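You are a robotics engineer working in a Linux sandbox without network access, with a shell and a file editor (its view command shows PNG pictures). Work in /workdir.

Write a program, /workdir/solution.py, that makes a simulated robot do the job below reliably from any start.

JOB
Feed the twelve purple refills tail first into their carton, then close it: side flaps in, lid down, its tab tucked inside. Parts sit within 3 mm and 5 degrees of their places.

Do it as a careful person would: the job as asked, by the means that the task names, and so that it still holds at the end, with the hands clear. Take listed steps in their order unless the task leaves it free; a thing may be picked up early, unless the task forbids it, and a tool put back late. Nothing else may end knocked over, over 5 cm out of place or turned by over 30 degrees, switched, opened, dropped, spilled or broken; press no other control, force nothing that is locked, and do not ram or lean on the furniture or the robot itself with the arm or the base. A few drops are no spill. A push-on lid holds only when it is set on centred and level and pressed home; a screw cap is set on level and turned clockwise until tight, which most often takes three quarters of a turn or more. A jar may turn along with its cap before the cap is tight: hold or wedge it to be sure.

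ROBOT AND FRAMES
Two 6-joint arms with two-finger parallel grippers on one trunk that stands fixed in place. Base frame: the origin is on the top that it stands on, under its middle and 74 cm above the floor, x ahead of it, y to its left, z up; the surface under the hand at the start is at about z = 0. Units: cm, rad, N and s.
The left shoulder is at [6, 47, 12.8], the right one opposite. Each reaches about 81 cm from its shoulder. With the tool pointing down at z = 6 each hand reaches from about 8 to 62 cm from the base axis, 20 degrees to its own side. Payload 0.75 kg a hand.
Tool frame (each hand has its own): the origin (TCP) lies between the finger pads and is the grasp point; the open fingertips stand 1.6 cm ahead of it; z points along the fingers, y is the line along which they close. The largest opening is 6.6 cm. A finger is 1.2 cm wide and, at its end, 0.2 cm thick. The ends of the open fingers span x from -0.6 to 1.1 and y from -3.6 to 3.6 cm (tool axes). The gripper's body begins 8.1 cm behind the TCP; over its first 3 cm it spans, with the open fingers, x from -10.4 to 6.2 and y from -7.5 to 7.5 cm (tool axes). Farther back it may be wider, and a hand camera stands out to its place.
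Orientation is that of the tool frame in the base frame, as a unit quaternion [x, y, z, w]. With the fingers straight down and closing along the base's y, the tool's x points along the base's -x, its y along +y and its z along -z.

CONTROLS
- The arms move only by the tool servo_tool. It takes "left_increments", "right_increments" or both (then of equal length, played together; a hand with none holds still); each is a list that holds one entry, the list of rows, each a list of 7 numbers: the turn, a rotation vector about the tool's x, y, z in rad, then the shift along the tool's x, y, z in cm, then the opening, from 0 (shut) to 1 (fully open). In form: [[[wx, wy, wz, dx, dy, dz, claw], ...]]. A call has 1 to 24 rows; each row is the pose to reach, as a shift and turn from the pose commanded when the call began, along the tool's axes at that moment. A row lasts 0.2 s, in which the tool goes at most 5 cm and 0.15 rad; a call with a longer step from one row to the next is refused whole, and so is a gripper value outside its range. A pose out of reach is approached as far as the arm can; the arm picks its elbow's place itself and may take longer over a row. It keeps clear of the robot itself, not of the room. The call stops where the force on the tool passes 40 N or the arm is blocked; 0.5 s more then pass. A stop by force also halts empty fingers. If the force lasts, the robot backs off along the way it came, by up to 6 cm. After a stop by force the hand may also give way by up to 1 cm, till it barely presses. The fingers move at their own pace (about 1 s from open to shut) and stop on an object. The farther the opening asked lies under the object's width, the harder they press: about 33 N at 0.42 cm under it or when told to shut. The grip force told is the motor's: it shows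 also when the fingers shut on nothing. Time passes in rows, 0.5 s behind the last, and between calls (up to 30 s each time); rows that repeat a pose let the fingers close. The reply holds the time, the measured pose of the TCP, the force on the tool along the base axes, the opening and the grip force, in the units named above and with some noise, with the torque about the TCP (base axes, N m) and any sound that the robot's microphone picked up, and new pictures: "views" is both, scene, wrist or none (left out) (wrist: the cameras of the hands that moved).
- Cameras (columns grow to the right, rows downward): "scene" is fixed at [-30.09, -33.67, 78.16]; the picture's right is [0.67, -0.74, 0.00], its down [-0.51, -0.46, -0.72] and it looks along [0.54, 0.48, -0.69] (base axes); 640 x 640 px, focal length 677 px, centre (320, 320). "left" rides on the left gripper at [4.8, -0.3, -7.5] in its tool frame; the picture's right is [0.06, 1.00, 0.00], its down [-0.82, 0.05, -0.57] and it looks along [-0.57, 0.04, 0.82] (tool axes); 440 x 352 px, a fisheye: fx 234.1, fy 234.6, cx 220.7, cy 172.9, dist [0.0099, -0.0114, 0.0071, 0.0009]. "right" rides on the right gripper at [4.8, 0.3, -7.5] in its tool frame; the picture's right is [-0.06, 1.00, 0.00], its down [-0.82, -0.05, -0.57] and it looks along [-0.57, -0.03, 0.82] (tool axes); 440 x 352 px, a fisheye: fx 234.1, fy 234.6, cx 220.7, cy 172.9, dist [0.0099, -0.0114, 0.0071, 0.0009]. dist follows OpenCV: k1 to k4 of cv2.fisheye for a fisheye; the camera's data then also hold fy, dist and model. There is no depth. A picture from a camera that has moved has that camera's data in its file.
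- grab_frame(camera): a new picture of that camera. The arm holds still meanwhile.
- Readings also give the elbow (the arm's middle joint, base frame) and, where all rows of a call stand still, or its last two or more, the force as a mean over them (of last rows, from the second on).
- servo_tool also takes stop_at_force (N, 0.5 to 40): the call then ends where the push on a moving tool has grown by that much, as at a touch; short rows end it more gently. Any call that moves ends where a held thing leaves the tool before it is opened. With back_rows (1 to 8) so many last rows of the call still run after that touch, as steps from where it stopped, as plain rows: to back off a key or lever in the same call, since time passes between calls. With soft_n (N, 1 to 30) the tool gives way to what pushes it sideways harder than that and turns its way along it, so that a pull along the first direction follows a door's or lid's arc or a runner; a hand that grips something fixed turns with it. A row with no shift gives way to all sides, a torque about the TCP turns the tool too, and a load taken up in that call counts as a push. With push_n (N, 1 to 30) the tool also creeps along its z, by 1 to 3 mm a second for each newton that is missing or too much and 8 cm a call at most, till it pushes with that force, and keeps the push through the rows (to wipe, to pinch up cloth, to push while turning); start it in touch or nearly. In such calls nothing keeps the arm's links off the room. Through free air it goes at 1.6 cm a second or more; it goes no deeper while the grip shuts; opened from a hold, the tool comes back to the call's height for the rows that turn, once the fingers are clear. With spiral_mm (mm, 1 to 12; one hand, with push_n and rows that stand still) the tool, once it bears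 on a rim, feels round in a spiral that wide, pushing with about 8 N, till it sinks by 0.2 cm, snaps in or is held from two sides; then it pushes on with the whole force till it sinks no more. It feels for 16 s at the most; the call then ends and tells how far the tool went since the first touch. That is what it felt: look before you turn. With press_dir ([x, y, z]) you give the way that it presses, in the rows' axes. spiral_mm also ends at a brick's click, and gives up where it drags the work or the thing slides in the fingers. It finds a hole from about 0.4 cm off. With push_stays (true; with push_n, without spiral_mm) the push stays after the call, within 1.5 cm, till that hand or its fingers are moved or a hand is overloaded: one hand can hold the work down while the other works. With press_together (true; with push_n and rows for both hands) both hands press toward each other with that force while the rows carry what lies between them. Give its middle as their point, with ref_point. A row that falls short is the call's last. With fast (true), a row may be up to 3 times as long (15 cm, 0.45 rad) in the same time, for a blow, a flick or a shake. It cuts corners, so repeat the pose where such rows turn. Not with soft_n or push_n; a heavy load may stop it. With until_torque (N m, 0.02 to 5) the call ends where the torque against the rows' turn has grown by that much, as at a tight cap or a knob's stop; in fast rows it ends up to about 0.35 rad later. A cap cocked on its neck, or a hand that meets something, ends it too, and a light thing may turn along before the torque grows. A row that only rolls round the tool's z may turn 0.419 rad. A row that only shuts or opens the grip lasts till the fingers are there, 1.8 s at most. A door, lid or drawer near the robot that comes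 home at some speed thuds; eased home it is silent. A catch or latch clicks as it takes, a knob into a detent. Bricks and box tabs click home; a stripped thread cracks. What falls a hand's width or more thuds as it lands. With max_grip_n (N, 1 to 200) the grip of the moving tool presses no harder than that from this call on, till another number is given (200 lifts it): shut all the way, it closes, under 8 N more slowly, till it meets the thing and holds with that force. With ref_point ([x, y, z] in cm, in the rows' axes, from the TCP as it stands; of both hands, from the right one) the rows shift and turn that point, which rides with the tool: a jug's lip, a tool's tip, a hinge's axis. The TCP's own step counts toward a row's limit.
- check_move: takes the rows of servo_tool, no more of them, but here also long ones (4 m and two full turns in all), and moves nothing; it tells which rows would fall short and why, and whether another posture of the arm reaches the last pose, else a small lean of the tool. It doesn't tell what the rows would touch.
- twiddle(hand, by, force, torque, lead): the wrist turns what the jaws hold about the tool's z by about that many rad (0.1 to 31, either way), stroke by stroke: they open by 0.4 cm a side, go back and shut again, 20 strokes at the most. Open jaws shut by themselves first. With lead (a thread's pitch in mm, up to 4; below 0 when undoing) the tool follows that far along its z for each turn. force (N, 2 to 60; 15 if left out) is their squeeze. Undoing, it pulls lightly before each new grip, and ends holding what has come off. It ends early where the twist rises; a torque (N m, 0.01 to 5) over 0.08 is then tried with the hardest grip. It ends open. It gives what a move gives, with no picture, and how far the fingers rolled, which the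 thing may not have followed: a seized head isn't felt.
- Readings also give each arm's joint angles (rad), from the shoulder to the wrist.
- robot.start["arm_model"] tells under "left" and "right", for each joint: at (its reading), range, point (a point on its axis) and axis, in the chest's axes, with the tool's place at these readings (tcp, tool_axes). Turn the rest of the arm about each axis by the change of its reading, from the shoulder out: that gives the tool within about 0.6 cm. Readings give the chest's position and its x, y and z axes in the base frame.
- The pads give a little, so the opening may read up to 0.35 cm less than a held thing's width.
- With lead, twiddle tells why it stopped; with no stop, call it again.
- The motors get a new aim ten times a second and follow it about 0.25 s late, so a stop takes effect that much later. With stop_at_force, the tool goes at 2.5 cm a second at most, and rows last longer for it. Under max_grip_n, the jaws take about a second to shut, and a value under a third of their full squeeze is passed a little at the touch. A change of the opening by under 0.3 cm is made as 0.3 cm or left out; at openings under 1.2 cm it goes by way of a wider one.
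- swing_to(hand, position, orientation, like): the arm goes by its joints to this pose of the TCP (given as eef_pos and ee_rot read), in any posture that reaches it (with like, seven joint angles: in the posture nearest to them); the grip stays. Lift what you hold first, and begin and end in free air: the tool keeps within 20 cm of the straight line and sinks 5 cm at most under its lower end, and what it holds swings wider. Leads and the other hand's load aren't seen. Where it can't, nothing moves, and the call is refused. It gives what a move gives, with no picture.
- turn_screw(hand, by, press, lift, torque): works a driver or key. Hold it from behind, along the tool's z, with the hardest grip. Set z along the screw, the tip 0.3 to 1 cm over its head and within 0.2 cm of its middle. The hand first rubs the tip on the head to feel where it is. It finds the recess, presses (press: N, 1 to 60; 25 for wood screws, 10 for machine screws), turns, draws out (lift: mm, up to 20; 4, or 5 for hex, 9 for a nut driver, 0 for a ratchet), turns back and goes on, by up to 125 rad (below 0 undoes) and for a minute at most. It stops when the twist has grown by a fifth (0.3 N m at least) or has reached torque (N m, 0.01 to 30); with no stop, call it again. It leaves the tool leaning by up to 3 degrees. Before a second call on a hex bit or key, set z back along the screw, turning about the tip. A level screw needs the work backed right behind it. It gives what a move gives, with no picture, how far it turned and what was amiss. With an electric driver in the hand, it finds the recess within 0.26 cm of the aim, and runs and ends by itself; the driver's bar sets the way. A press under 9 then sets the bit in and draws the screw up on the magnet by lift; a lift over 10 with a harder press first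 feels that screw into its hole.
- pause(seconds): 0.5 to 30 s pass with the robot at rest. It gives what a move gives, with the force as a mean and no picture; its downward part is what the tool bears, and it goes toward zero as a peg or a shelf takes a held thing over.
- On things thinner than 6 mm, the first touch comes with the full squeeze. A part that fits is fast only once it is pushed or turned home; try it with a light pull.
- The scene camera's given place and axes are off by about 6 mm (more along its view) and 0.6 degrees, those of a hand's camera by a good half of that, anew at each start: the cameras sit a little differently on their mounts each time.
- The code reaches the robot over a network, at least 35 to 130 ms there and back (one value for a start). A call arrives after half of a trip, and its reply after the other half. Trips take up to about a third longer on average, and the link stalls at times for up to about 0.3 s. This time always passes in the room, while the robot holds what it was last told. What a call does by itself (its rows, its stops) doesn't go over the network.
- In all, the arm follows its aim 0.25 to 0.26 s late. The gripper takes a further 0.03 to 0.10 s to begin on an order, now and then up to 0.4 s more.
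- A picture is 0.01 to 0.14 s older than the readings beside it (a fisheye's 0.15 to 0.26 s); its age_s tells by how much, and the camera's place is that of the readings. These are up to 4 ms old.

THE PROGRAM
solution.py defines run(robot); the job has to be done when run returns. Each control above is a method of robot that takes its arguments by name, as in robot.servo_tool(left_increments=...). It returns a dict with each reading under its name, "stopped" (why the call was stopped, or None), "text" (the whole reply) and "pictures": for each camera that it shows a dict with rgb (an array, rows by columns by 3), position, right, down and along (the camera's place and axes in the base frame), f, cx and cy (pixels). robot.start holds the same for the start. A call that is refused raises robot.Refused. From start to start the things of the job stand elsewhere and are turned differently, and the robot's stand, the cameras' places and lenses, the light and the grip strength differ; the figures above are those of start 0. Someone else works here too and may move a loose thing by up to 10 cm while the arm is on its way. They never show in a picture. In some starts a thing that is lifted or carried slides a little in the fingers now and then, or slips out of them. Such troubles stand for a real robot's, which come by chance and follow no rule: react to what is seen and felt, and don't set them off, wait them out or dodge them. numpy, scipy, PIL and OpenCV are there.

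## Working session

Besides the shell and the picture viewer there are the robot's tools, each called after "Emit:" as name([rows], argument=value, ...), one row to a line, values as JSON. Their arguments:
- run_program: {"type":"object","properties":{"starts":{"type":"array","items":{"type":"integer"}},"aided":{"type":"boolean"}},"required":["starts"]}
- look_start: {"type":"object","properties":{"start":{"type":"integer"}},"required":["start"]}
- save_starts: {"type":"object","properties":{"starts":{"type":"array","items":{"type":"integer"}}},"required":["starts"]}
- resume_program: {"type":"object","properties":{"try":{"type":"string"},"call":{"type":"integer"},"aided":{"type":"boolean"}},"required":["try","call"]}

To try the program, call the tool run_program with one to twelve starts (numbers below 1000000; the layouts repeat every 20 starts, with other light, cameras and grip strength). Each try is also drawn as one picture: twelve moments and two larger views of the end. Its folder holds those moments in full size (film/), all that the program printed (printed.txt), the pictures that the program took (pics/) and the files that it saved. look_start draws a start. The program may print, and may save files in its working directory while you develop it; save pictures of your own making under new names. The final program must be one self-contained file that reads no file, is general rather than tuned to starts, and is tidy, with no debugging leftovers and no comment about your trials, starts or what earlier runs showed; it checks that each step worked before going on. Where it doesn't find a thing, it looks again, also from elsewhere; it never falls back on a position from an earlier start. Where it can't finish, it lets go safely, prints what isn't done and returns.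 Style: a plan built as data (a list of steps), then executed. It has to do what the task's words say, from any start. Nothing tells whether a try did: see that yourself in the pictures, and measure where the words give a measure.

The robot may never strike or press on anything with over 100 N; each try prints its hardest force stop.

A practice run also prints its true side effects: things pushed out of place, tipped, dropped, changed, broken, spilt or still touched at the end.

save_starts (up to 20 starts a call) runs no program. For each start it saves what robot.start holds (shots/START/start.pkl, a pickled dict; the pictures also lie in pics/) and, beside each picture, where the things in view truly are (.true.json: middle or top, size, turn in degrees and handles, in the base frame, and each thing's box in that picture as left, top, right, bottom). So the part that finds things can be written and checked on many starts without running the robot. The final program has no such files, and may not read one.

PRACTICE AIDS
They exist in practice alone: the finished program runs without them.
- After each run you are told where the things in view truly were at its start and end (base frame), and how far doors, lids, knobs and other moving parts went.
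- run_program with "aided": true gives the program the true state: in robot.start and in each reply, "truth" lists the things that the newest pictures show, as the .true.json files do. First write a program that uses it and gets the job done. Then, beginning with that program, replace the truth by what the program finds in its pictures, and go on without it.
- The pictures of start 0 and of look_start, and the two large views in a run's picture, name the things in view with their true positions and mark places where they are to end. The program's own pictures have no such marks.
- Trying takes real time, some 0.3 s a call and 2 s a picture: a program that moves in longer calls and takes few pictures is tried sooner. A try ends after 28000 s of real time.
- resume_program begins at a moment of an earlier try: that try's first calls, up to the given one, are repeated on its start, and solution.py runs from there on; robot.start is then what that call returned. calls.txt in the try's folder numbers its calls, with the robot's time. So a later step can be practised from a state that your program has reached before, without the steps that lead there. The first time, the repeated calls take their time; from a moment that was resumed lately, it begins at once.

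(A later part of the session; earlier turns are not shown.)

```bash
cd /workdir && cat src/d_job.py
```

```text
# ---------------------------------------------------------------- getting ready

STEEP, FLAT = 40, 68       # degrees by which the fingers lean from straight down


def steep(arm, x, y, z):
    """A pose with y counted toward the arm's own side."""
    return np.array([x, y * arm.side, z], float), arm.tilted(STEEP)


def park(arm):
    arm.move(steep(arm, 0, 25, 29), opening=OPENING)


def find_work(cell, attempt):
    if cell.survey() is None:
        for arm in cell.arms.values():
            arm.move((np.array([30 - 6 * attempt, arm.side * (26 + 6 * attempt), 36]), arm.pose()[1]))
        raise Trouble("the board is not in view")


def take_posture(cell, attempt):
    """Brings each hand over its own racks, in the posture in which it works."""
    for arm in cell.arms.values():
        p, R = arm.pose()
        arm.move((np.array([8, arm.side * max(22, abs(p[1])), 33]), R))
    for arm in cell.arms.values():
        view = steep(arm, 0, 20 - 3 * attempt, 30 + attempt)
        arm.swing(view)
        arm.calibrate()
        arm.locate()
        arm.settle(view, 0.3)
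        arm.look()
    for arm in cell.arms.values():
        park(arm)


def learn_offsets(cell, attempt, hand):
    """Looks at the board from where the hand will let a refill go, and from where it will hold one up."""
    arm = cell.arms[hand]
    arm.move(steep(arm, 0, 10, 29), steep(arm, -1, -1, 27))
    arm.look()
    arm.move(steep(arm, -1, -1, 38.5))
    arm.look()
    park(arm)


# ---------------------------------------------------------------- the refills

GRASP = 18.0               # the height at which a refill is taken from its rack
CARRY = 22.8               # the height at which a refill's tail travels
LEAN = 2.1                 # degrees by which a refill is set down leaning toward the hinge


class Load:
    """A refill that hangs by its head in an arm's fingers: its tail and its axis in the tool frame."""

    def __init__(self, arm, slot):
        self.arm, self.slot = arm, slot
        p, R = arm.pose()
        self.tail = R.T @ (np.array([*slot, SLOT_FOOT]) - p) * [1, 0, 1]
        self.up = unit(R[2] * [1, 0, 1])

    def where(self):
        p, R = self.arm.pose()
        return p + R @ self.tail, R @ self.up

    def pose(self, tail, lean=0.0):
        R = turn([0, np.radians(lean), 0]) @ axes([0, 0, 1], [0, 1, 0]) @ axes(self.up, self.arm.tilted(STEEP)[1]).T
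        return np.asarray(tail, float) - R @ self.tail, R

    def bring(self, goal, within, tries, speed, lean=0.0):
        for _ in range(tries):
            tail, up = self.where()
            if (abs(tail - goal) < within).all() and abs(up[:2] - [np.radians(lean), 0]).max() < 0.011:
                break
            self.arm.move(self.pose(goal, lean), speed=speed)

    def inspect(self, view):
        """Checks in a scene picture that the refill is there and hangs as it was taken."""
        tail, up = self.where()
        angle = swing_of(view, tail + LENGTH * up, up)
        if angle is None and self.arm.width() < 0.08:
            raise Dropped("the fingers hold no refill")
        if angle is not None and abs(angle) > np.radians(3.5):
            swung = turn(self.arm.pose()[1][0] * [0, angle, 0])
            self.tail, self.up = swung @ self.tail, swung @ self.up
            raise Trouble("the refill has swung in the fingers")


def pick(arm):
    """Draws the outermost refill on the arm's side out of its rack."""
    slot = next((slot for slot in arm.cell.slots if slot[1] * arm.side > 0), None)
    if slot is None:
        raise Trouble("no refill is left in the racks on this side")
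    x, y = slot[0], abs(slot[1])
    over, head = steep(arm, x, y + 0.6, 22.3), steep(arm, x, y + 0.6, GRASP)
    arm.move(steep(arm, x, y, 26), over, opening=2.6)
    arm.cell.survey()
    arm.look()
    arm.settle(over, 0.3, 1)
    arm.move(head, speed=1.2)
    arm.settle(head, 0.15, 2)
    arm.look()
    arm.grip(0, 5)
    arm.load = Load(arm, slot)
    arm.cell.slots.remove(slot)
    p, R = arm.pose()
    arm.move((p + [0, 0, 6], R), speed=1.2)


def enter(load, x, y):
    """Carries the refill over the flap, and dips its tail into the mouth at x and y."""
    arm = load.arm
    here = load.where()[0]
    arm.move(load.pose([*here[:2], CARRY]))
    arm.move(load.pose([x, np.clip(here[1], -7, 7), CARRY]), load.pose([x, y, CARRY]))
    arm.move(load.pose([x, y, RIM + 1.4]), speed=1)
    view = arm.cell.survey()
    arm.look()
    load.inspect(view)
    load.bring([x, y, RIM + 0.8], [0.15, 0.2, 0.6], 6, 1)
    arm.move(load.pose([x, y, RIM - 1.8]), speed=0.5)
    if load.where()[0][2] > RIM - 1.1:
        arm.move(load.pose(load.where()[0] - [0, 0, 0.8]), speed=0.5)
    if load.where()[0][2] > RIM - 1.0:
        raise Trouble("the refill's tail has caught at the mouth")


def lower(load, x, y, height):
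    """Slides the refill down in front of the others, and sets its tail over x and y."""
    arm = load.arm
    mouth, low, out = load.where()[0][0], max(x - 0.4, -2.1), np.sign(y)
    middle = mouth + (low - mouth) * (0.5 if low < mouth else 0.3)
    arm.move(load.pose([mouth, 0.9 * out, 17]), load.pose([middle, 1.05 * out, 14], 0.5),
             load.pose([low, 1.1 * out, 8], 1.3), load.pose([low, 1.1 * out, height + 0.9], LEAN), speed=0.8)
    arm.locate()
    load.bring([max(x - 0.25, -2.1), 1.1 * out, height], [0.25, 0.2, 0.3], 3, 0.4, LEAN)
    if load.where()[0][2] > height + 1:
        raise Trouble("the refill does not slide down")
    arm.creep(load.tail, [x, y])


def let_go(arm, tight):
    """Opens a little and draws off. A refill that a tight place holds up is taken again and pushed down."""
    arm.load = None
    arm.grip(0.8)
    p, R = arm.pose()
    if tight:
        arm.grip(0)
        arm.move((p - [0, 0, 0.9], R), speed=0.5)
        arm.grip(0.8)
    arm.move((p + [0, 0, 2.5], R), speed=1)
    arm.move(steep(arm, 0.3, 0, 26), opening=5.3)
    arm.locate()
    arm.move(steep(arm, 0, 12, 27))


def feed(cell, attempt, hand, mouth, place, height):
    """One refill from its rack to its place, which is in the row across from the hand."""
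    arm = cell.arms[hand]
    for other in cell.arms.values():
        if other is not arm and abs(other.pose()[0][1]) < 22:
            park(other)
    try:
        if arm.load is None:
            pick(arm)
        enter(arm.load, max(mouth - 0.3 * attempt, -1.8), -0.6 * arm.side)
    except Dropped:
        cell.slots.insert(0, arm.load.slot)
        arm.load = None
        raise
    with suppress(Dropped):        # from here on, it can only fall into the carton
        lower(arm.load, place, -1.22 * arm.side, height)
    let_go(arm, tight=place < -1.9)


# ---------------------------------------------------------------- the closure

PINCH = 4.45               # the opening that stands the tab upright under the lid


def fingertip(arm, R, x, y, height, opening):
    """The pose that has the front finger's lowest corner at x and y, and that high over the rim."""
    across = R[:, 1] * np.sign(R[0, 1])
    return np.array([x, y * arm.side, RIM + height]) + across * opening / 2 - R @ TIP, R


def flat(arm, x, y, height, opening=0.0, twist=10):
    """Fingers that come from the side, twisted so that the back one is the higher."""
    return fingertip(arm, arm.tilted(FLAT) @ turn([0, 0, np.radians(twist) * arm.side]), x, y, height, opening)


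def astride(arm, x, height, opening, roll):
    """Fingers astride the lid, rolled so that the back one reaches down to the carton's wall."""
    return fingertip(arm, arm.tilted(STEEP, -roll), x, 0, height, opening)


def stand_by(arm):
    arm.move((np.array([0, 14 * arm.side, 27]), arm.tilted(FLAT)), opening=OPENING)


def view_from_above(arm):
    arm.move(steep(arm, 0, -1, 27), opening=OPENING)
    return arm.look()


def fold_flap(cell, attempt, hand, x, opening, twist):
    """Sweeps the flap on the hand's side inward with the front finger, which stays on it."""
    arm = cell.arms[hand]
    stand_by(arm)
    cell.survey()
    arm.look()
    arm.move(flat(arm, -3, 6, 2, OPENING, twist))
    arm.locate()
    outside, bent, down = (flat(arm, x, y, height, opening, twist) for y, height in ((5, 1.3), (2.3, 1.3), (1.4, 0.55)))
    arm.move(outside, opening=opening)
    arm.locate()
    arm.settle(outside)
    arm.move(bent, speed=0.5)
    arm.move(down, speed=0.5)
    arm.locate()
    arm.settle(down)
    if np.linalg.norm(arm.pose()[0] - down[0]) > 0.7:
        raise Trouble("the finger has not got onto the flap")


def meet_lid(arm):
    """Comes from behind the half-shut lid and leans on it."""
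    arm.move(flat(arm, 1.9, 4, 3.4), opening=0)
    arm.move(flat(arm, 1.7, 1.2, 3.3))
    arm.settle(flat(arm, 1.7, 1.2, 3.3))
    arm.glide(flat(arm, 0.1, 1.2, 2.3), pressing=True)


def lid_under(arm):
    """The angle, in degrees, of a lid that leans against the arm's fingertips."""
    p, R = arm.pose()
    x, _, z = p + R @ TIP
    return np.degrees(np.arctan2(z - RIM - 0.33, 2.65 - x))


def press_lid(arm, depth):
    """Presses until the lid lies flat, and takes the hand away."""
    for extra in (0, 0.5, 1):
        arm.glide(flat(arm, -1.2, 1.2, depth - extra), pressing=True)
        if lid_under(arm) < 1.8:
            break
    arm.glide(flat(arm, -1.2, 1.2, 3), pressing=True)
    stand_by(arm)


def lower_lid(cell, attempt):
    """The left hand's back finger draws the lid over the flaps; the right hand then presses it flat."""
    left, right = cell.arms.values()
    for x, opening, twist in ((-0.6, 4.0, 20), (-0.7, 3.0, 24), (-0.9, 2.1, 24)):
        left.glide(flat(left, x, 1.4, 0.55, opening, twist), opening)
    right.move(flat(right, -0.9, 2.8, 0.9), speed=0.5)
    right.move(flat(right, -0.9, 5, 1.5), speed=1)
    meet_lid(right)
    left.move(flat(left, -0.9, 3, 0.8, 2.8, 24), opening=2.8, speed=0.5)
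    left.move(flat(left, -1.2, 5.5, 1.2, 2.8, 24), speed=1)
    right.glide(flat(right, -0.7, 1.2, 1.4), pressing=True)
    press_lid(right, 0.1)
    left.move(steep(left, 0, 7, 27))
    camera = view_from_above(left)
    if lid_angle(camera) > 62 or flap_shows(camera, 1) or flap_shows(camera, -1):
        raise Trouble("the lid does not lie over both flaps")


def hold_lid(arm, height):
    """Holds the lid ajar under the fingertips."""
    arm.move(flat(arm, -3, 6, 3.4, OPENING), opening=OPENING)
    arm.locate()
    meet_lid(arm)
    arm.glide(flat(arm, -0.8, 1.2, height), pressing=True)
    arm.locate()
    arm.settle(flat(arm, -0.8, 1.2, height))


def pinch_tab(arm, holder, overlap):
    """Squeezes gently from the tab's edge to the back wall, while the holder lets the crease rise.

    The front finger reaches down past a straight tab's edge by overlap, so that its pad takes it.
    """
    above = astride(arm, -3.65, 3.8, OPENING, 15)
    arm.move((above[0] + [0, 4 * arm.side, 0.6], above[1]))
    arm.locate()
    arm.move(above)
    arm.locate()
    arm.settle(above)
    lid = np.radians(lid_under(holder))
    height = np.clip(LID * np.sin(lid) + TAB * np.sin(lid - 0.21) - overlap, 0.5, 1.3)
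    beside = astride(arm, -3.55, height, OPENING, 15)
    arm.move(beside, speed=0.8)
    arm.locate()
    arm.settle(beside)
    arm.glide(astride(arm, -2.85, height - 0.15, 5.4, 15), 5.4, pressing=True, max_grip_n=5)
    arm.glide(astride(arm, -2.3, 0.6, PINCH, 13), PINCH, pressing=True)
    for _ in range(4):
        if arm.width() > PINCH + 0.3 and lid_under(holder) < 28:
            p, R = holder.pose()
            holder.move((p + [0, 0, 0.3], R), speed=0.3)
            arm.grip(PINCH, 6)
    if arm.width() > PINCH + 0.3:
        raise Trouble("the tab does not fold")
    arm.glide(astride(arm, -2.1, 0.35, PINCH, 11), PINCH, max_grip_n=1.5)


def sink_tab(arm, pincher):
    """Lowers the lid until the pinched tab has entered behind the front wall; the pinch then lets go."""
    if lid_under(arm) > 31:
        raise Trouble("the lid stands too high to be pressed")
    arm.glide(flat(arm, -1.0, 1.2, 0.3))
    if lid_under(arm) > 14:
        pincher.grip(PINCH + 0.32)
        arm.glide(flat(arm, -1.0, 1.2, 0), pressing=True)
    if lid_under(arm) > 16:
        raise Trouble("the lid does not go down")
    pincher.glide(astride(pincher, -2.5, 1.5, 5.4, 12), 5.4, pressing=True)
    pincher.move(steep(pincher, 0, 4, 26), opening=OPENING, max_grip_n=200)


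def tuck_tab(cell, attempt):
    """The right hand holds the lid ajar, the left pinches the tab under, and the right presses both home."""
    left, right = cell.arms.values()
    height, overlap = (1.4, 0.5) if attempt % 4 == 0 else (1.5, 0.9)     # a tab that was bent before hangs lower
    tucked = attempt > 0 and lid_angle(view_from_above(left)) < 8
    left.move(steep(left, 0, 12, 28), opening=OPENING)
    cell.survey()
    hold_lid(right, height)
    if not tucked:
        pinch_tab(left, right, overlap)
        sink_tab(right, left)
    press_lid(right, -0.3)
    cell.call("pause", seconds=2)
    if lid_angle(view_from_above(left)) > 8:
        raise Trouble("the lid springs open, so its tab is not inside")


def clear_hands(cell, attempt):
    for arm in cell.arms.values():
        park(arm)


# ---------------------------------------------------------------- the plan

Step = namedtuple("Step", "words action arguments tries")

# The carton fills from the hinge forward, the two rows taking turns to go first.
# Each refill: the hand, the x at which it enters, the x of its tail, and the height it is let go at.
REFILLS = [(("left", "right", "right", "left")[n % 4], min(-0.2, 0.22 - 0.17 * n),
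            min(1.0, 1.15 - 0.59 * (n // 2) - 0.2 * (n % 2)), 5.6 if n < 4 else 5.1) for n in range(12)]

PLAN = [
    Step("find the board", find_work, (), 4),
    Step("bring the hands over the racks", take_posture, (), 3),
    Step("sight the carton with the left hand", learn_offsets, ("left",), 3),
    Step("sight the carton with the right hand", learn_offsets, ("right",), 3),
    *(Step(f"feed refill {n + 1}", feed, refill, 5) for n, refill in enumerate(REFILLS)),
    Step("fold in the right flap", fold_flap, ("right", -0.9, 0.0, 10), 3),
    Step("fold in the left flap", fold_flap, ("left", -0.6, OPENING, 16), 3),
    Step("bring the lid down", lower_lid, (), 1),
    Step("tuck in the tab", tuck_tab, (), 8),
    Step("clear the hands", clear_hands, (), 2),
]


def withdraw(arm):
    """Lifts the hand straight up, clear of the work; an empty hand first loosens its fingers."""
    p, R = arm.pose()
    if arm.load is None:
        arm.grip(min(OPENING, arm.width() + 1), max_grip_n=200)
        lifted = p + [0, 0, max(0.0, 27 - p[2])]
        arm.move((lifted, R), (lifted + [0, 5 * arm.side * (abs(p[1]) < 10), 0], R), speed=1)
    else:
        arm.move((p + [0, 0, max(0.0, CARRY - arm.load.where()[0][2])], R), speed=1)


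def put_back(arm):
    """Stands the refill in hand in its rack again."""
    load = arm.load
    here, (x, y) = load.where()[0], load.slot
    arm.move(*(load.pose([*spot, CARRY]) for spot in ((-1, here[1]), (-1, 7 * arm.side), (x, y))))
    arm.move(load.pose([x, y, 7]), speed=1.2)
    arm.creep(load.tail, [x, y])
    arm.move(load.pose([x, y, SLOT_FOOT + 0.5]), speed=0.5)
    arm.load = None
    withdraw(arm)


def carry_out(cell, step):
    """Tries a step until it has worked; False where it never does."""
    for attempt in range(step.tries):
        try:
            step.action(cell, attempt, *step.arguments)
            return True
        except (Trouble, cell.robot.Refused) as trouble:
            print(f"{step.words}: {trouble}")
        for arm in reversed(cell.arms.values()):
            if arm.name in step.arguments or not step.arguments:
                with suppress(Trouble, cell.robot.Refused):
                    withdraw(arm)
    return False


def run(robot):
    cell = Cell(robot)
    for number, step in enumerate(PLAN):
        if not carry_out(cell, step):
            for arm in cell.arms.values():
                with suppress(Trouble, robot.Refused):
                    withdraw(arm)
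                    if arm.load is not None:
                        put_back(arm)
            print("Not done:", "; ".join(left.words for left in PLAN[number:]))
            return
    print("Done: twelve refills are in the carton, and it is closed.")
```

```bash
cd /workdir && cat src/a_geo.py src/b_board.py
```

```text
"""Feeds twelve refills into their carton and closes it.

All poses are given in the frame of the work board: its origin is on the table under the carton,
x points to the lid's hinge, y along the racks, z up. Lengths are in cm.
"""
import copy
from collections import namedtuple
from contextlib import suppress

import cv2
import numpy as np
from scipy.linalg import block_diag
from scipy.ndimage import map_coordinates
from scipy.spatial.distance import cdist
from scipy.spatial.transform import Rotation

# ---------------------------------------------------------------- geometry


def unit(v):
    return np.asarray(v, float) / np.linalg.norm(v)


def turn(rotvec):
    return cv2.Rodrigues(np.asarray(rotvec, float))[0]


def turn_of(R):
    return Rotation.from_matrix(R).as_rotvec()


def axes(z, x):
    z = unit(z)
    x = unit(np.asarray(x, float) - z * np.dot(x, z))
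    return np.stack([x, np.cross(z, x), z], 1)


class Camera:
    """A pinhole or fisheye camera at position p with axes R (right, down, along)."""

    def __init__(self, picture):
        self.rgb = picture["rgb"]
        self.p = np.array(picture["position"], float)
        self.R = axes(picture["along"], picture["right"])
        self.f = np.array([picture["f"], picture.get("fy", picture["f"])], float)
        self.c = np.array([picture["cx"], picture["cy"]], float)
        self.k = np.array(picture["dist"], float) if picture.get("model") == "fisheye" else None

    def at(self, p, R):
        other = copy.copy(self)
        other.p, other.R = p, R
        return other

    def nudged(self, step):
        return self.at(self.p + step[:3], turn(step[3:]) @ self.R)

    def _bulge(self, angle):
        return np.polyval([*self.k[::-1], 1], angle * angle)

    def project(self, points):
        q = (np.asarray(points, float) - self.p) @ self.R
        if self.k is None:
            return q[..., :2] / q[..., 2:] * self.f + self.c
        r = np.linalg.norm(q[..., :2], axis=-1, keepdims=True) + 1e-12
        angle = np.arctan2(r, q[..., 2:])
        return q[..., :2] / r * angle * self._bulge(angle) * self.f + self.c

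    def rays(self, pixels):
        m = (np.asarray(pixels, float) - self.c) / self.f
        if self.k is None:
            d = np.concatenate([m, np.ones_like(m[..., :1])], -1)
        else:
            r = np.linalg.norm(m, axis=-1, keepdims=True) + 1e-12
            angle = r
            for _ in range(5):
                angle = r / self._bulge(angle)
            d = np.concatenate([m / r * np.sin(angle), np.cos(angle)], -1)
        return d @ self.R.T / np.linalg.norm(d, axis=-1, keepdims=True)

    def normals(self, points, tangents):
        """Pixels of points on edges, the edges' normals there, and their pixels per cm."""
        uv = self.project(points)
        t = (self.project(points + 0.02 * tangents) - uv) / 0.02
        scale = np.linalg.norm(t, axis=1) + 1e-9
        return uv, np.stack([-t[:, 1], t[:, 0]], 1) / scale[:, None], scale

    def slopes(self, points, normals):
        """How far points move along their normals in the picture as the camera is nudged."""
        uv = self.project(points)
        return np.stack([((self.nudged(e * 1e-4).project(points) - uv) * normals).sum(1) / 1e-4
                         for e in np.eye(6)], 1)


def sample(image, uv):
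    return map_coordinates(image, [uv[..., 1], uv[..., 0]], order=1, mode="nearest")


def blurred(image, sigma=0.7):
    return cv2.GaussianBlur(image.astype(np.float32), (0, 0), sigma)


def warmth(rgb):
    """Red less blue: high on wood, low on the mat."""
    image = blurred(rgb)
    return image[..., 0] - image[..., 2]


def steepest_rise(image, uv, normals, reach):
    """Offset along each normal of the steepest rise of the image, and its height."""
    s = np.arange(-reach - 1, reach + 1.01, 0.5)
    profile = sample(image, uv[:, None] + s[None, :, None] * normals[:, None])
    rise, s = profile[:, 4:] - profile[:, :-4], s[2:-2]
    j = np.clip((rise * (1 - 0.3 * (s / reach) ** 2)).argmax(1), 1, len(s) - 2)
    a, b, c = (rise[np.arange(len(j)), j + i] for i in (-1, 0, 1))
    return s[j] + 0.5 * np.clip(0.5 * (a - c) / np.minimum(a - 2 * b + c, -1e-6), -1, 1), b


def robust_step(slopes, offsets, scale, stiffness, strain):
    """The step that explains the offsets, outliers aside, against a prior already off by strain."""
    step = np.zeros(slopes.shape[1])
    for _ in range(8):
        w = 1 / (1 + ((offsets - slopes @ step) / scale) ** 2)
        step = np.linalg.solve(slopes.T @ (slopes * w[:, None]) + stiffness,
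                               slopes.T @ (w * offsets) - stiffness @ strain)
    return step, offsets - slopes @ step


# ---------------------------------------------------------------- the work board

RIM, HALF_X, HALF_Y = 20.1, 2.27, 2.63     # the carton's mouth
FLOOR = 1.5                                # the carton's floor
FLAP, LID, TAB = 1.85, 4.1, 1.3            # lengths from the creases
LENGTH, WIDTH, SLOT_FOOT = 18.0, 2.7, 1.3  # a refill, and where its tail stands in a rack
SLOTS = [(x, side * y) for y in (22.5, 18.0, 13.5) for x in (-4.0, 4.0) for side in (1, -1)]

# The mat, the carton's holder and the four racks, as pairs of opposite corners.
BLOCKS = np.array([((-8.37, -26.86, 0.829), (8.37, 26.86, 0.83)),
                   ((-3.83, -4.22, 0.83), (3.83, 4.22, 6.97))]
                  + [((x - 1.62, y - 7.21, 0.83), (x + 1.62, y + 7.21, 6.02))
                     for x in (-4, 4) for y in (-18, 18)])
CARTON = [((-2.5, -2.85, 6), (2.5, 2.85, 20.2)), ((-2.1, -3.7, 20), (2.3, 3.7, 22)),
          ((2, -2.8, 20), (3.4, 2.8, 22.5)), ((3, -2.8, 21.5), (5.3, 2.8, 25))]
EDGE_NOISE = 1.5                           # px, allowing for errors that neighbours share
EDGE_BIAS = 0.48                           # px by which wood bleeds into the mat


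def block_edges(step):
    """Points along all edges of the blocks, their directions and their blocks' numbers."""
    rows = []
    for i, (low, high) in enumerate(BLOCKS):
        for a in range(3):
            u, v = (a + 1) % 3, (a + 2) % 3
            n = max(1, int((high[a] - low[a]) / step))
            for pu in (low[u], high[u]):
                for pv in (low[v], high[v]):
                    part = np.zeros((n, 7))
                    part[:, a] = low[a] + (high[a] - low[a]) * (np.arange(n) + 0.5) / n
                    part[:, u], part[:, v], part[:, 3 + a], part[:, 6] = pu, pv, 1, i
                    rows.append(part)
    rows = np.concatenate(rows)
    return rows[:, :3], rows[:, 3:6], rows[:, 6].astype(int)


EDGES = block_edges(0.6)


def first_hit(origin, rays, boxes):
    """The number of the box that each ray meets first (-1: none), and the distance."""
    d = np.where(abs(rays) < 1e-9, 1e-9, rays)[:, None, :]
    a, b = (boxes[None, :, 0] - origin) / d, (boxes[None, :, 1] - origin) / d
    near, far = np.minimum(a, b).max(-1), np.maximum(a, b).min(-1)
    t = np.where((near < far) & (near > 0), near, 1e3)
    return np.where(t.min(1) < 1e3, t.argmin(1), -1), t.min(1)


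def solids(slots):
    """The blocks and all that stands on them and may hide them."""
    refills = [((x - 0.3, y - 1.45, 6), (x + 0.3, y + 1.45, 19.4)) for x, y in slots]
    return np.concatenate([BLOCKS, np.array(CARTON + refills, float)])


def outline(camera, slots, free):
    """Edge points at which wood borders on the mat in this view, with normals toward the wood."""
    points, tangents, block = EDGES
    low, high = BLOCKS[block, 0], BLOCKS[block, 1]
    facing = ((points <= low + 1e-6) & (camera.p < low)) | ((points >= high - 1e-6) & (camera.p > high))
    uv, n, scale = camera.normals(points, tangents)
    keep = np.where(block == 0, points[:, 2] >= high[:, 2] - 1e-6, facing.sum(1) == 1)
    keep &= ((points - camera.p) @ camera.R[:, 2] > 1) & (scale > 0.6)
    keep &= ((uv > 4) & (uv < np.array(free.shape[::-1]) - 5)).all(1) & (sample(free, uv) > 0.5)
    points, uv, n, block, facing = points[keep], uv[keep], n[keep], block[keep], facing[keep]
    ahead, behind = (first_hit(camera.p, camera.rays(uv + s * n), solids(slots))[0] for s in (2.5, -2.5))
    keep = (ahead == 0) != (behind == 0)
    keep &= np.where(ahead == 0, behind, ahead) == np.where(block == 0, -1, block)
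    n = n * np.where(ahead == 0, -1, 1)[:, None]
    inward = camera.rays(uv + 2 * n)
    beside = camera.p + inward * first_hit(camera.p, inward, BLOCKS)[1][:, None]
    keep &= (block == 0) | ((abs(beside - points) * facing).sum(1) < 0.01)
    return points[keep], uv[keep], n[keep]


def contrast(image, free, uv, normals, gap):
    """Mean rise of the image across many candidate outlines at once."""
    def pick(source, q):
        return source[np.clip(q[..., 1] + 0.5, 0, source.shape[0] - 1).astype(int),
                      np.clip(q[..., 0] + 0.5, 0, source.shape[1] - 1).astype(int)]
    rise = pick(image, uv + gap * normals) - pick(image, uv - gap * normals)
    limit = 0.5 * np.ptp(np.percentile(image, [10, 90]))
    return (np.clip(rise, -limit, limit) * pick(free, uv)).mean(-1)


def aim(camera, slots, free, span):
    """Turns the camera, by up to span degrees about each axis, onto the board's outline."""
    points, uv, n = (a[::2] for a in outline(camera, slots, np.ones_like(free)))
    if len(points) < 20:
        return camera
    steps = np.radians(np.arange(-span, span + 0.01, 1.0))
    grid = np.array([(a, b, c) for a in steps for b in steps for c in steps[::2]])
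    flow = np.stack([(camera.nudged(np.r_[0, 0, 0, camera.R @ e * 0.02]).project(points) - uv) / 0.02
                     for e in np.eye(3)], -1)
    score = contrast(blurred(warmth(camera.rgb), 1.5), free, uv + np.einsum("nij,gj->gni", flow, grid), n, 3)
    return camera.nudged(np.r_[0, 0, 0, camera.R @ grid[score.argmax()]])


def fit_board(camera, slots, free, prior, stiffness):
    """The camera laid onto the outline, the share of it that matches, and how firmly it holds."""
    image = warmth(camera.rgb)
    for reach in (8, 5, 3, 2, 2, 2):
        points, uv, n = outline(camera, slots, free)
        if len(points) < 40:
            return camera, 0.0, None
        offset, rise = steepest_rise(image, uv, n, reach)
        good = rise > max(2.0, 0.25 * np.percentile(rise, 75))
        strain = np.r_[camera.p - prior.p, turn_of(camera.R @ prior.R.T)]
        slopes = camera.slopes(points[good], n[good])
        step, rest = robust_step(slopes, offset[good] - EDGE_BIAS, max(0.5, reach / 4), stiffness, strain)
        camera = camera.nudged(step)
    slopes = slopes[abs(rest) < 0.7]
    return camera, len(slopes) / len(points), slopes.T @ slopes


def find_board(camera, slots, known=None):
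    """The scene camera placed in the board's frame, or None. Known is where it was placed last."""
    free = np.ones(camera.rgb.shape[:2], np.float32)
    image = blurred(warmth(camera.rgb), 2.5)
    middle = np.array([24.0, 0, 0])
    shifts = np.array([(x, y, 0) for x in np.arange(-16, 16.1) for y in np.arange(-20, 20.1)])
    guesses = []
    for yaw in np.radians(np.arange(-30, 31, 3)):
        R = turn([0, 0, yaw])
        view = camera.at(R.T @ (camera.p - middle), R.T @ camera.R)
        points, _, n = (a[::2] for a in outline(view, slots, free))
        if len(points) > 20:
            score = contrast(image, free, view.project(points + (shifts @ R)[:, None]), n, 4)
            guesses.append((score.max(), view.at(view.p - shifts[score.argmax()] @ R, view.R)))
    views = [view for _, view in sorted(guesses, key=lambda guess: -guess[0])[:3]]
    if known is not None:
        views.append(camera.at(known.p, known.R))
    fits = [fit_board(view, slots, free, view, np.diag([0.1] * 3 + [30.0] * 3)) for view in views]
    view, match, _ = max(fits, key=lambda fit: fit[1], default=(None, 0, None))
    return view if match > 0.45 else None


def board_frame(camera, view):
    """The board's origin and axes in the base frame, from one camera placed in both frames."""
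    R = camera.R @ view.R.T
    origin = camera.p - R @ view.p
    ray = unit(origin - camera.p)
    return origin - ray * origin[2] / ray[2], turn([0, 0, turn_of(R)[2]])


def colours(camera, points):
    """The picture's colours at a grid of points."""
    uv = camera.project(points).astype(np.float32)
    return cv2.remap(blurred(camera.rgb, 0.6), uv[..., 0], uv[..., 1], cv2.INTER_LINEAR)


def swing_of(view, head, up):
    """The turn about x by which a refill hangs out of line, from its stripes; None where none shows."""
    angles = np.radians(np.arange(-15, 15.01, 0.25))
    down, across = np.meshgrid(np.arange(5, 17, 0.15), np.arange(-2.2, 2.21, 0.1), indexing="ij")
    stripes = []
    for angle in angles:
        u = turn([angle, 0, 0]) @ up
        face = np.log(colours(view, head - down[..., None] * u + across[..., None] * np.cross(u, [1, 0, 0])) + 8)
        stripes.append(abs(np.median(np.diff(face, axis=1), axis=0)).sum() / 3)
    return angles[np.argmax(stripes)] if max(stripes) > 1.4 else None


def at_rim(x, y):
    return np.stack(np.broadcast_arrays(x, y, RIM), -1)


def patch(camera, xs, ys):
    """The colour of a rectangle at the height of the rim, relative to that of the mat."""
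    here, mat = (np.median(colours(camera, at_rim(np.linspace(*x, 8)[:, None], np.linspace(*y, 8))), axis=(0, 1))
                 for x, y in ((xs, ys), ((-0.5, 0.5), (4.8, 5.5))))
    return (here + 1) / (mat + 1)


def lid_angle(camera):
    """How far the lid stands open, in degrees. Seen from above, a raised lid widens from its hinge."""
    if patch(camera, (-1, 1.5), (-2, 1)).mean() < 1.7:
        return 90.0
    x = np.arange(-1.5, 2.1, 0.06)
    start, slope = (a.reshape(-1, 1) for a in np.meshgrid(np.arange(1.3, 3.2, 0.02), np.arange(-0.1, 0.6, 0.005)))
    y = start + slope * (HALF_X - x)
    width = widening = 0
    for side in (1, -1):
        inner, outer = (np.sqrt(colours(camera, at_rim(x, side * (y + gap)))) for gap in (-0.06, 0.06))
        best = np.linalg.norm((outer - inner).mean(1), axis=-1).argmax()
        width, widening = width + start[best, 0], widening + slope[best, 0]
    return np.degrees(np.arctan2(widening * (camera.p[2] - RIM), width + widening * (HALF_X - camera.p[0])))


def flap_shows(camera, side):
    """Whether, seen from above, plain card lies beside the mouth where the bluish mat should show."""
    red, _, blue = patch(camera, (0.6, 1.4), (3.25 * side, 3.5 * side))
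    return red > 1.14 * blue
```

```bash
cd /workdir && cat src/z_dbg.py src/y_fill.py src/e55.py; cat fc.py; cat st.sh; ls runs | tail -30
```

```text
# ---- development hooks
import pickle,sys,zlib,base64
np.set_printoptions(precision=2,suppress=True,linewidth=170)
class D: n=0; truth=None; O=None; cell=None; step=''; S=None; first=0; last=99; keep=False; trace=True
def log(name,*a): print(*a,file=open(name+'.txt','a'))
_call=Cell.call
def call(self,control,**a):
    r=_call(self,control,**a); D.n+=1; D.cell=self
    if D.O is None and self.robot.start.get('truth'):
        for t in self.robot.start['truth']:
            if t['name'].endswith('lid'): D.O=np.array([18.8,t['pivot'][1],0])
    if r.get('truth') and control=='grab_frame': D.truth=r['truth']
    if r.get('stopped') and not ('tuck' in D.step and 'held thing' in r['stopped']): print(f'[{D.n}] STOP',D.step,r['stopped'][:70])
    extra=[l for l in r.get('text','').split('\n') if not l.startswith(('clock','left_','right_','chest','left joints','right joints'))]
    if extra and control!='grab_frame': log('extra',D.n,D.step,extra)
    return r
Cell.call=call
def keep(arm,cam,tag):
    pickle.dump(dict(rgb=cam.rgb,p=cam.p,R=cam.R,f=cam.f,c=cam.c,k=cam.k,arm=arm.name,pose=arm.pose(),mount=(arm.mount.p,arm.mount.R),truth=D.truth,O=D.O,slots=list(arm.cell.slots)),open(f'{D.n:04d}_{arm.name[0]}_{tag}.pkl','wb'))
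_locate=Arm.locate
def locate(self):
    p0,R0=self.pose(); cam=_locate(self); p,R=self.pose()
    log('locate',f'[{D.n}] {self.name[0]} {D.step}','LOST' if cam is None else '',p,'jump',p-p0,np.degrees(turn_of(R@R0.T)).round(1))
    return cam
Arm.locate=locate
_above=view_from_above
def view_from_above(arm):
    cam=_above(arm); keep(arm,cam,'top'); log('close',D.n,'TOP %.1f'%lid_angle(cam),flap_shows(cam,1),flap_shows(cam,-1),parts()); return cam
def tips(a):
    p,R=a.pose(); c=R[:,1]*np.sign(R[0,1]); w=a.width()
    return 'F%s B%s w%.2f %.0fN'%((p+R@TIP-c*w/2)[[0,2]]-[0,RIM],(p+R@TIP+c*w/2)[[0,2]]-[0,RIM],w,a.cell.state[a.name+'_gripper_force']) if w>.3 else 'T%s'%((p+R@TIP)-[0,0,RIM])
def parts():
    if not D.truth: return ''
    d={t['name'][18:]:t for t in D.truth if 'now' in t}
    return ' '.join('%s %g'%(k[:3],v['now']) for k,v in sorted(d.items()))+(' %s'%(np.array(d['lid']['pivot'])-D.O).round(1)[:2] if 'lid' in d else '')
def inside():
    if not D.truth: return ''
    T=[(*(t['centre']-D.O),t['tilt']) for t in D.truth if 'refill' in t['name'] and 'carton' not in t['name'] and abs(t['centre'][1]-D.O[1])<4 and 'board' not in t['name']]
    return ' '.join('(%.1f %.1f|%g%s)'%(t[0],t[1],t[3],' HIGH%.1f'%t[2] if t[2]>10.7 else '') for t in sorted(T,key=lambda t:(t[1]>0,-t[0])))
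_glide=Arm.glide
def glide(self,*a,**k):
    ok=_glide(self,*a,**k)
    if D.trace and D.O is not None: self.cell.picture('scene')
    log('close',D.n,self.name[0],sys._getframe(1).f_code.co_name,tips(self),parts()); return ok
Arm.glide=glide
_grip=Arm.grip
def grip(self,*a,**k):
    ok=_grip(self,*a,**k)
    if 'tuck' in D.step and sys._getframe(1).f_code.co_name=='sink_tab':
        if D.trace and D.O is not None: self.cell.picture('scene')
        log('close',D.n,self.name[0],'loosen',tips(self),parts())
    return ok
Arm.grip=grip
_settle=Arm.settle
def settle(self,*a,**k):
    _settle(self,*a,**k)
    if 'tuck' in D.step and sys._getframe(1).f_code.co_name in('hold_lid','pinch_tab') and self.pose()[0][2]<23.5:
        if D.trace and D.O is not None: self.cell.picture('scene')
        log('close',D.n,self.name[0],'settled',tips(self),parts(),'est %.1f'%lid_under(self.cell.arms['right']))
Arm.settle=settle
_swing_of=swing_of
def swing_of(*a):
    r=_swing_of(*a); log('log',D.n,'swing',r if r is None else round(np.degrees(r),1)); return r
def held(load,tag):
    if not D.truth: return
    tail,up=load.where(); mid=tail+9*up
    T=[(np.array(t['centre'])-D.O,t['tilt']) for t in D.truth if t['name']=='purple ink refill']
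    c,tilt=min(T,key=lambda t:np.linalg.norm(t[0]-mid))
    log('held',D.n,D.step,load.arm.name[0],tag,c-mid,tilt,'w %.2f %.0fN'%(load.arm.width(),load.arm.cell.state[load.arm.name+'_gripper_force']))
_inspect=Load.inspect
def inspect(self,view):
    held(self,'mouth'); return _inspect(self,view)
Load.inspect=inspect
_creep=Arm.creep
def creep(self,*a):
    if self.load: held(self.load,'low')
    return _creep(self,*a)
Arm.creep=creep
def state_of(cell,number):
    cam=lambda c:{k:v for k,v in c.__dict__.items() if k!='rgb'}
    d=dict(cell=dict({k:v for k,v in cell.__dict__.items() if k not in('robot','state','arms')},view=cam(cell.view)),O=D.O,n=D.n,number=number,arms={h:dict({k:v for k,v in a.__dict__.items() if k not in('cell','mount','offsets','given','brightest')},
        mount=cam(a.mount),offsets=(a.offsets.seen,a.offsets.firmness,a.offsets.pull)) for h,a in cell.arms.items()})
    print('STATE',D.n,repr(base64.b85encode(zlib.compress(pickle.dumps(d)))),file=open(f'state_{number}_{D.n}.txt','w'))
def restore(robot,S):
    S=pickle.loads(zlib.decompress(base64.b85decode(S)))
    def cam(d): m=Camera.__new__(Camera); m.__dict__.update(d); m.rgb=np.zeros((352,440,3),np.uint8); return m
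    cell=Cell.__new__(Cell); cell.robot=robot; cell.state=dict(robot.start); cell.__dict__.update(S['cell']); cell.view=cam(cell.view); cell.arms={}
    if 'left_eef_pos' not in robot.start: cell.state.update(robot.pause(seconds=.5))
    D.n=S['n']; D.O=S['O']; D.first=S['number']
    for h,s in S['arms'].items():
        a=Arm.__new__(Arm); a.cell=cell; s=dict(s); a.mount=cam(s.pop('mount')); a.offsets=o=Offsets(); o.seen,o.firmness,o.pull=s.pop('offsets'); a.__dict__.update(s); cell.arms[h]=a
        firm=block_diag(*o.firmness); inv=np.linalg.inv(np.eye(len(firm))+firm@o.kernel(o.seen,o.seen)); o.weights,o.gain=inv@np.concatenate(o.pull),inv@firm
    return cell
_carry=carry_out
def carry_out(cell,step):
    number=PLAN.index(step)+D.first; D.step=step.words
    if number in (4,16,19): state_of(cell,number)
    ok=_carry(cell,step)
    if 4<=number: log('log',D.n,step.words,inside())
    return ok
_run=run
def run(robot):
    global Cell
    if D.S:
        cell=restore(robot,D.S); Cell=lambda robot:cell; del PLAN[:D.first]
    _run(robot); print(parts())
_enter=enter
def enter(load,x,y):
    _move=Arm.move; zs=[]
    def move(self,*a,**k): _move(self,*a,**k); zs.append(round(load.where()[0][2],1))
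    Arm.move=move
    try: _enter(load,x,y)
    finally: Arm.move=_move; log('carry',D.step,load.arm.name[0],*zs)

# ---- fill study hooks
import json
_let_go=let_go
def dump(tag):
    if D.truth: log('truth',json.dumps(dict(tag=tag,n=D.n,O=D.O.tolist(),truth=D.truth)))
def let_go(arm,*a,**k):
    arm.cell.picture(arm.name); p,R=arm.pose(); tail,up=arm.load.where() if arm.load else (p*0,p*0)
    log('release',D.step,arm.name[0],tail,np.degrees(up[:2])); dump('held '+D.step)
    _let_go(arm,*a,**k); dump(D.step)
def close_up(cell,attempt):
    arm=cell.arms['left']
    for y,z in ((-1,27),(0.5,24.5)):
        arm.move(steep(arm,-0.5,y,z+1.5),opening=5.3); arm.move(steep(arm,-0.5,y,z),speed=1); cell.call('pause',seconds=1)
        keep(arm,arm.look(),'fill'); dump('end')
    arm.move(steep(arm,0,0,27),steep(arm,0,12,27))
def fill_only():
    PLAN[16:]=[Step('look',close_up,(),1)]
def fill_and_close():
    PLAN.insert(16,Step('look',close_up,(),1))
D.trace=False
def leans():
    T=[(*(np.array(t['centre'])-D.O),t['tilt']) for t in D.truth if t['name']=='purple ink refill']
    S=sorted([r for r in T if abs(r[1])<4],key=lambda r:-r[0])
    return ''.join('.' if r[3]==90 else 'abcdefghijklmnopqrstuvwxyz'[r[3]-91] if r[3]>90 else str(90-r[3]) for r in S)+' %.2f'%np.mean([r[0] for r in S] or [9])
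def see(arm,tag):
    arm.cell.picture(arm.name); dump(tag); log('ob',D.n,tag,leans(),parts(),tips(arm))
_gl=Arm.glide
def glide(self,*a,**k):
    _gl(self,*a,**k); see(self,sys._getframe(1).f_code.co_name)
Arm.glide=glide
def trial(cell,attempt):
    arm=cell.arms['left']; at=lambda x:steep(arm,x,0,20.6)
    arm.move(steep(arm,0,0,25),opening=OPENING); arm.look(); arm.move(at(0),speed=1); arm.look(); see(arm,'astride')
    for x in (1.7,-1.7,1.7,-1.5,1.3,-1.3,1.2,-1.1):
        arm.move(at(x),speed=.15); see(arm,'push %.1f'%x); arm.move(at(0),speed=.15); see(arm,'back')
    arm.move(steep(arm,0,0,27))
PLAN[20:]=[Step('trial',trial,(),1)]
def carry_out(cell,step,_c=carry_out):
    if step.words=='trial': state_of(cell,20)
    return _c(cell,step)
import sys,json,numpy as np
def pack(j):
    O=np.array(j['O']); R=[]
    for t in j['truth']:
        if t['name']=='purple ink refill' and abs(t['centre'][1]-O[1])<4 and t['centre'][2]<25:
            yaw=(t['yaw']+90)%180-90
            R.append((*(np.array(t['centre'])-O),(90-t['tilt'])*np.sign(np.cos(np.radians(t['yaw']+180))),yaw,t['tilt'],t['yaw']))
    return sorted(R,key=lambda r:r[0])
def top(j):
    O=np.array(j['O']); s=''
    for t in j['truth']:
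        if t['name'].endswith('refill carton'): s+='c%.1f,%.1f '%tuple((np.array(t['centre'])-O)[:2])
        if t['name'].endswith('lid'): s+='t%.1f,%.1f '%tuple((np.array(t['pivot'])-O-[2.1,0,0])[:2])
    return s
def f(r):
    lean=abs(90-r[5]); way='' if lean==0 else '<>'[int(np.cos(np.radians(r[6]))*(90-r[5])>0)]
    return '%.1f,%.1f%s%d%+d%s'%(r[0],abs(r[1]),way or '|',lean,r[4],'^%.1f'%(r[2]-10.5) if r[2]>10.7 else '')
def fmt(j):
    R=pack(j); return top(j)+'L '+' '.join(f(r) for r in R if r[1]<0)+' R '+' '.join(f(r) for r in R if r[1]>=0)
if __name__=='__main__':
    mode=sys.argv[1]
    for d in sys.argv[2:]:
        J=[json.loads(l) for l in open(d+'/truth.txt')]; print(d[5:])
        if mode=='land':
            rel=[l.split(' ',3)[3].strip() for l in open(d+'/release.txt')]
            H=[i for i,j in enumerate(J) if j['tag'].startswith('held')]
            for i,r in zip(H,rel):
                h=max(pack(J[i]),key=lambda r:r[2]); a=[q for q in pack(J[i+1]) if q[1]*h[1]>0]
                print(' ',r,f(h),'->',f(a[-1]) if a else '',top(J[i]))
        elif mode=='steps':
            for j in J:
                if not j['tag'].startswith('held'): print(' ',j['tag'].replace('feed refill ',''),fmt(j))
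        else:
            for tag in mode.split(','):
                K=[j for j in J if j['tag']==tag]
                if K: print(' ',tag,fmt(K[-1]))
#!/bin/sh
# st.sh run stepnumber -> src/s_state.py ; prints the call number
f=$(ls /workdir/runs/$1/state_$2_*.txt); echo $f
sed 's/^STATE [0-9]* /D.S=/' $f > /workdir/src/s_state.py
067_start1384
068_start1021
069_start1021
070_start1021
071_start1021
072_start1021
072_start1384
072_start3013
073_start1021
074_start1021
075_start1021
075_start1384
075_start3013
076_start1021
077_start1021
078_start1021
079_start1021
079_start1384
080_start1021
080_start3013
081_start1021
081_start1384
082_start1021
083_start2110
083_start3136
084_start3136
085_start1021
086_start1384
087_start1021
087_start1384
```

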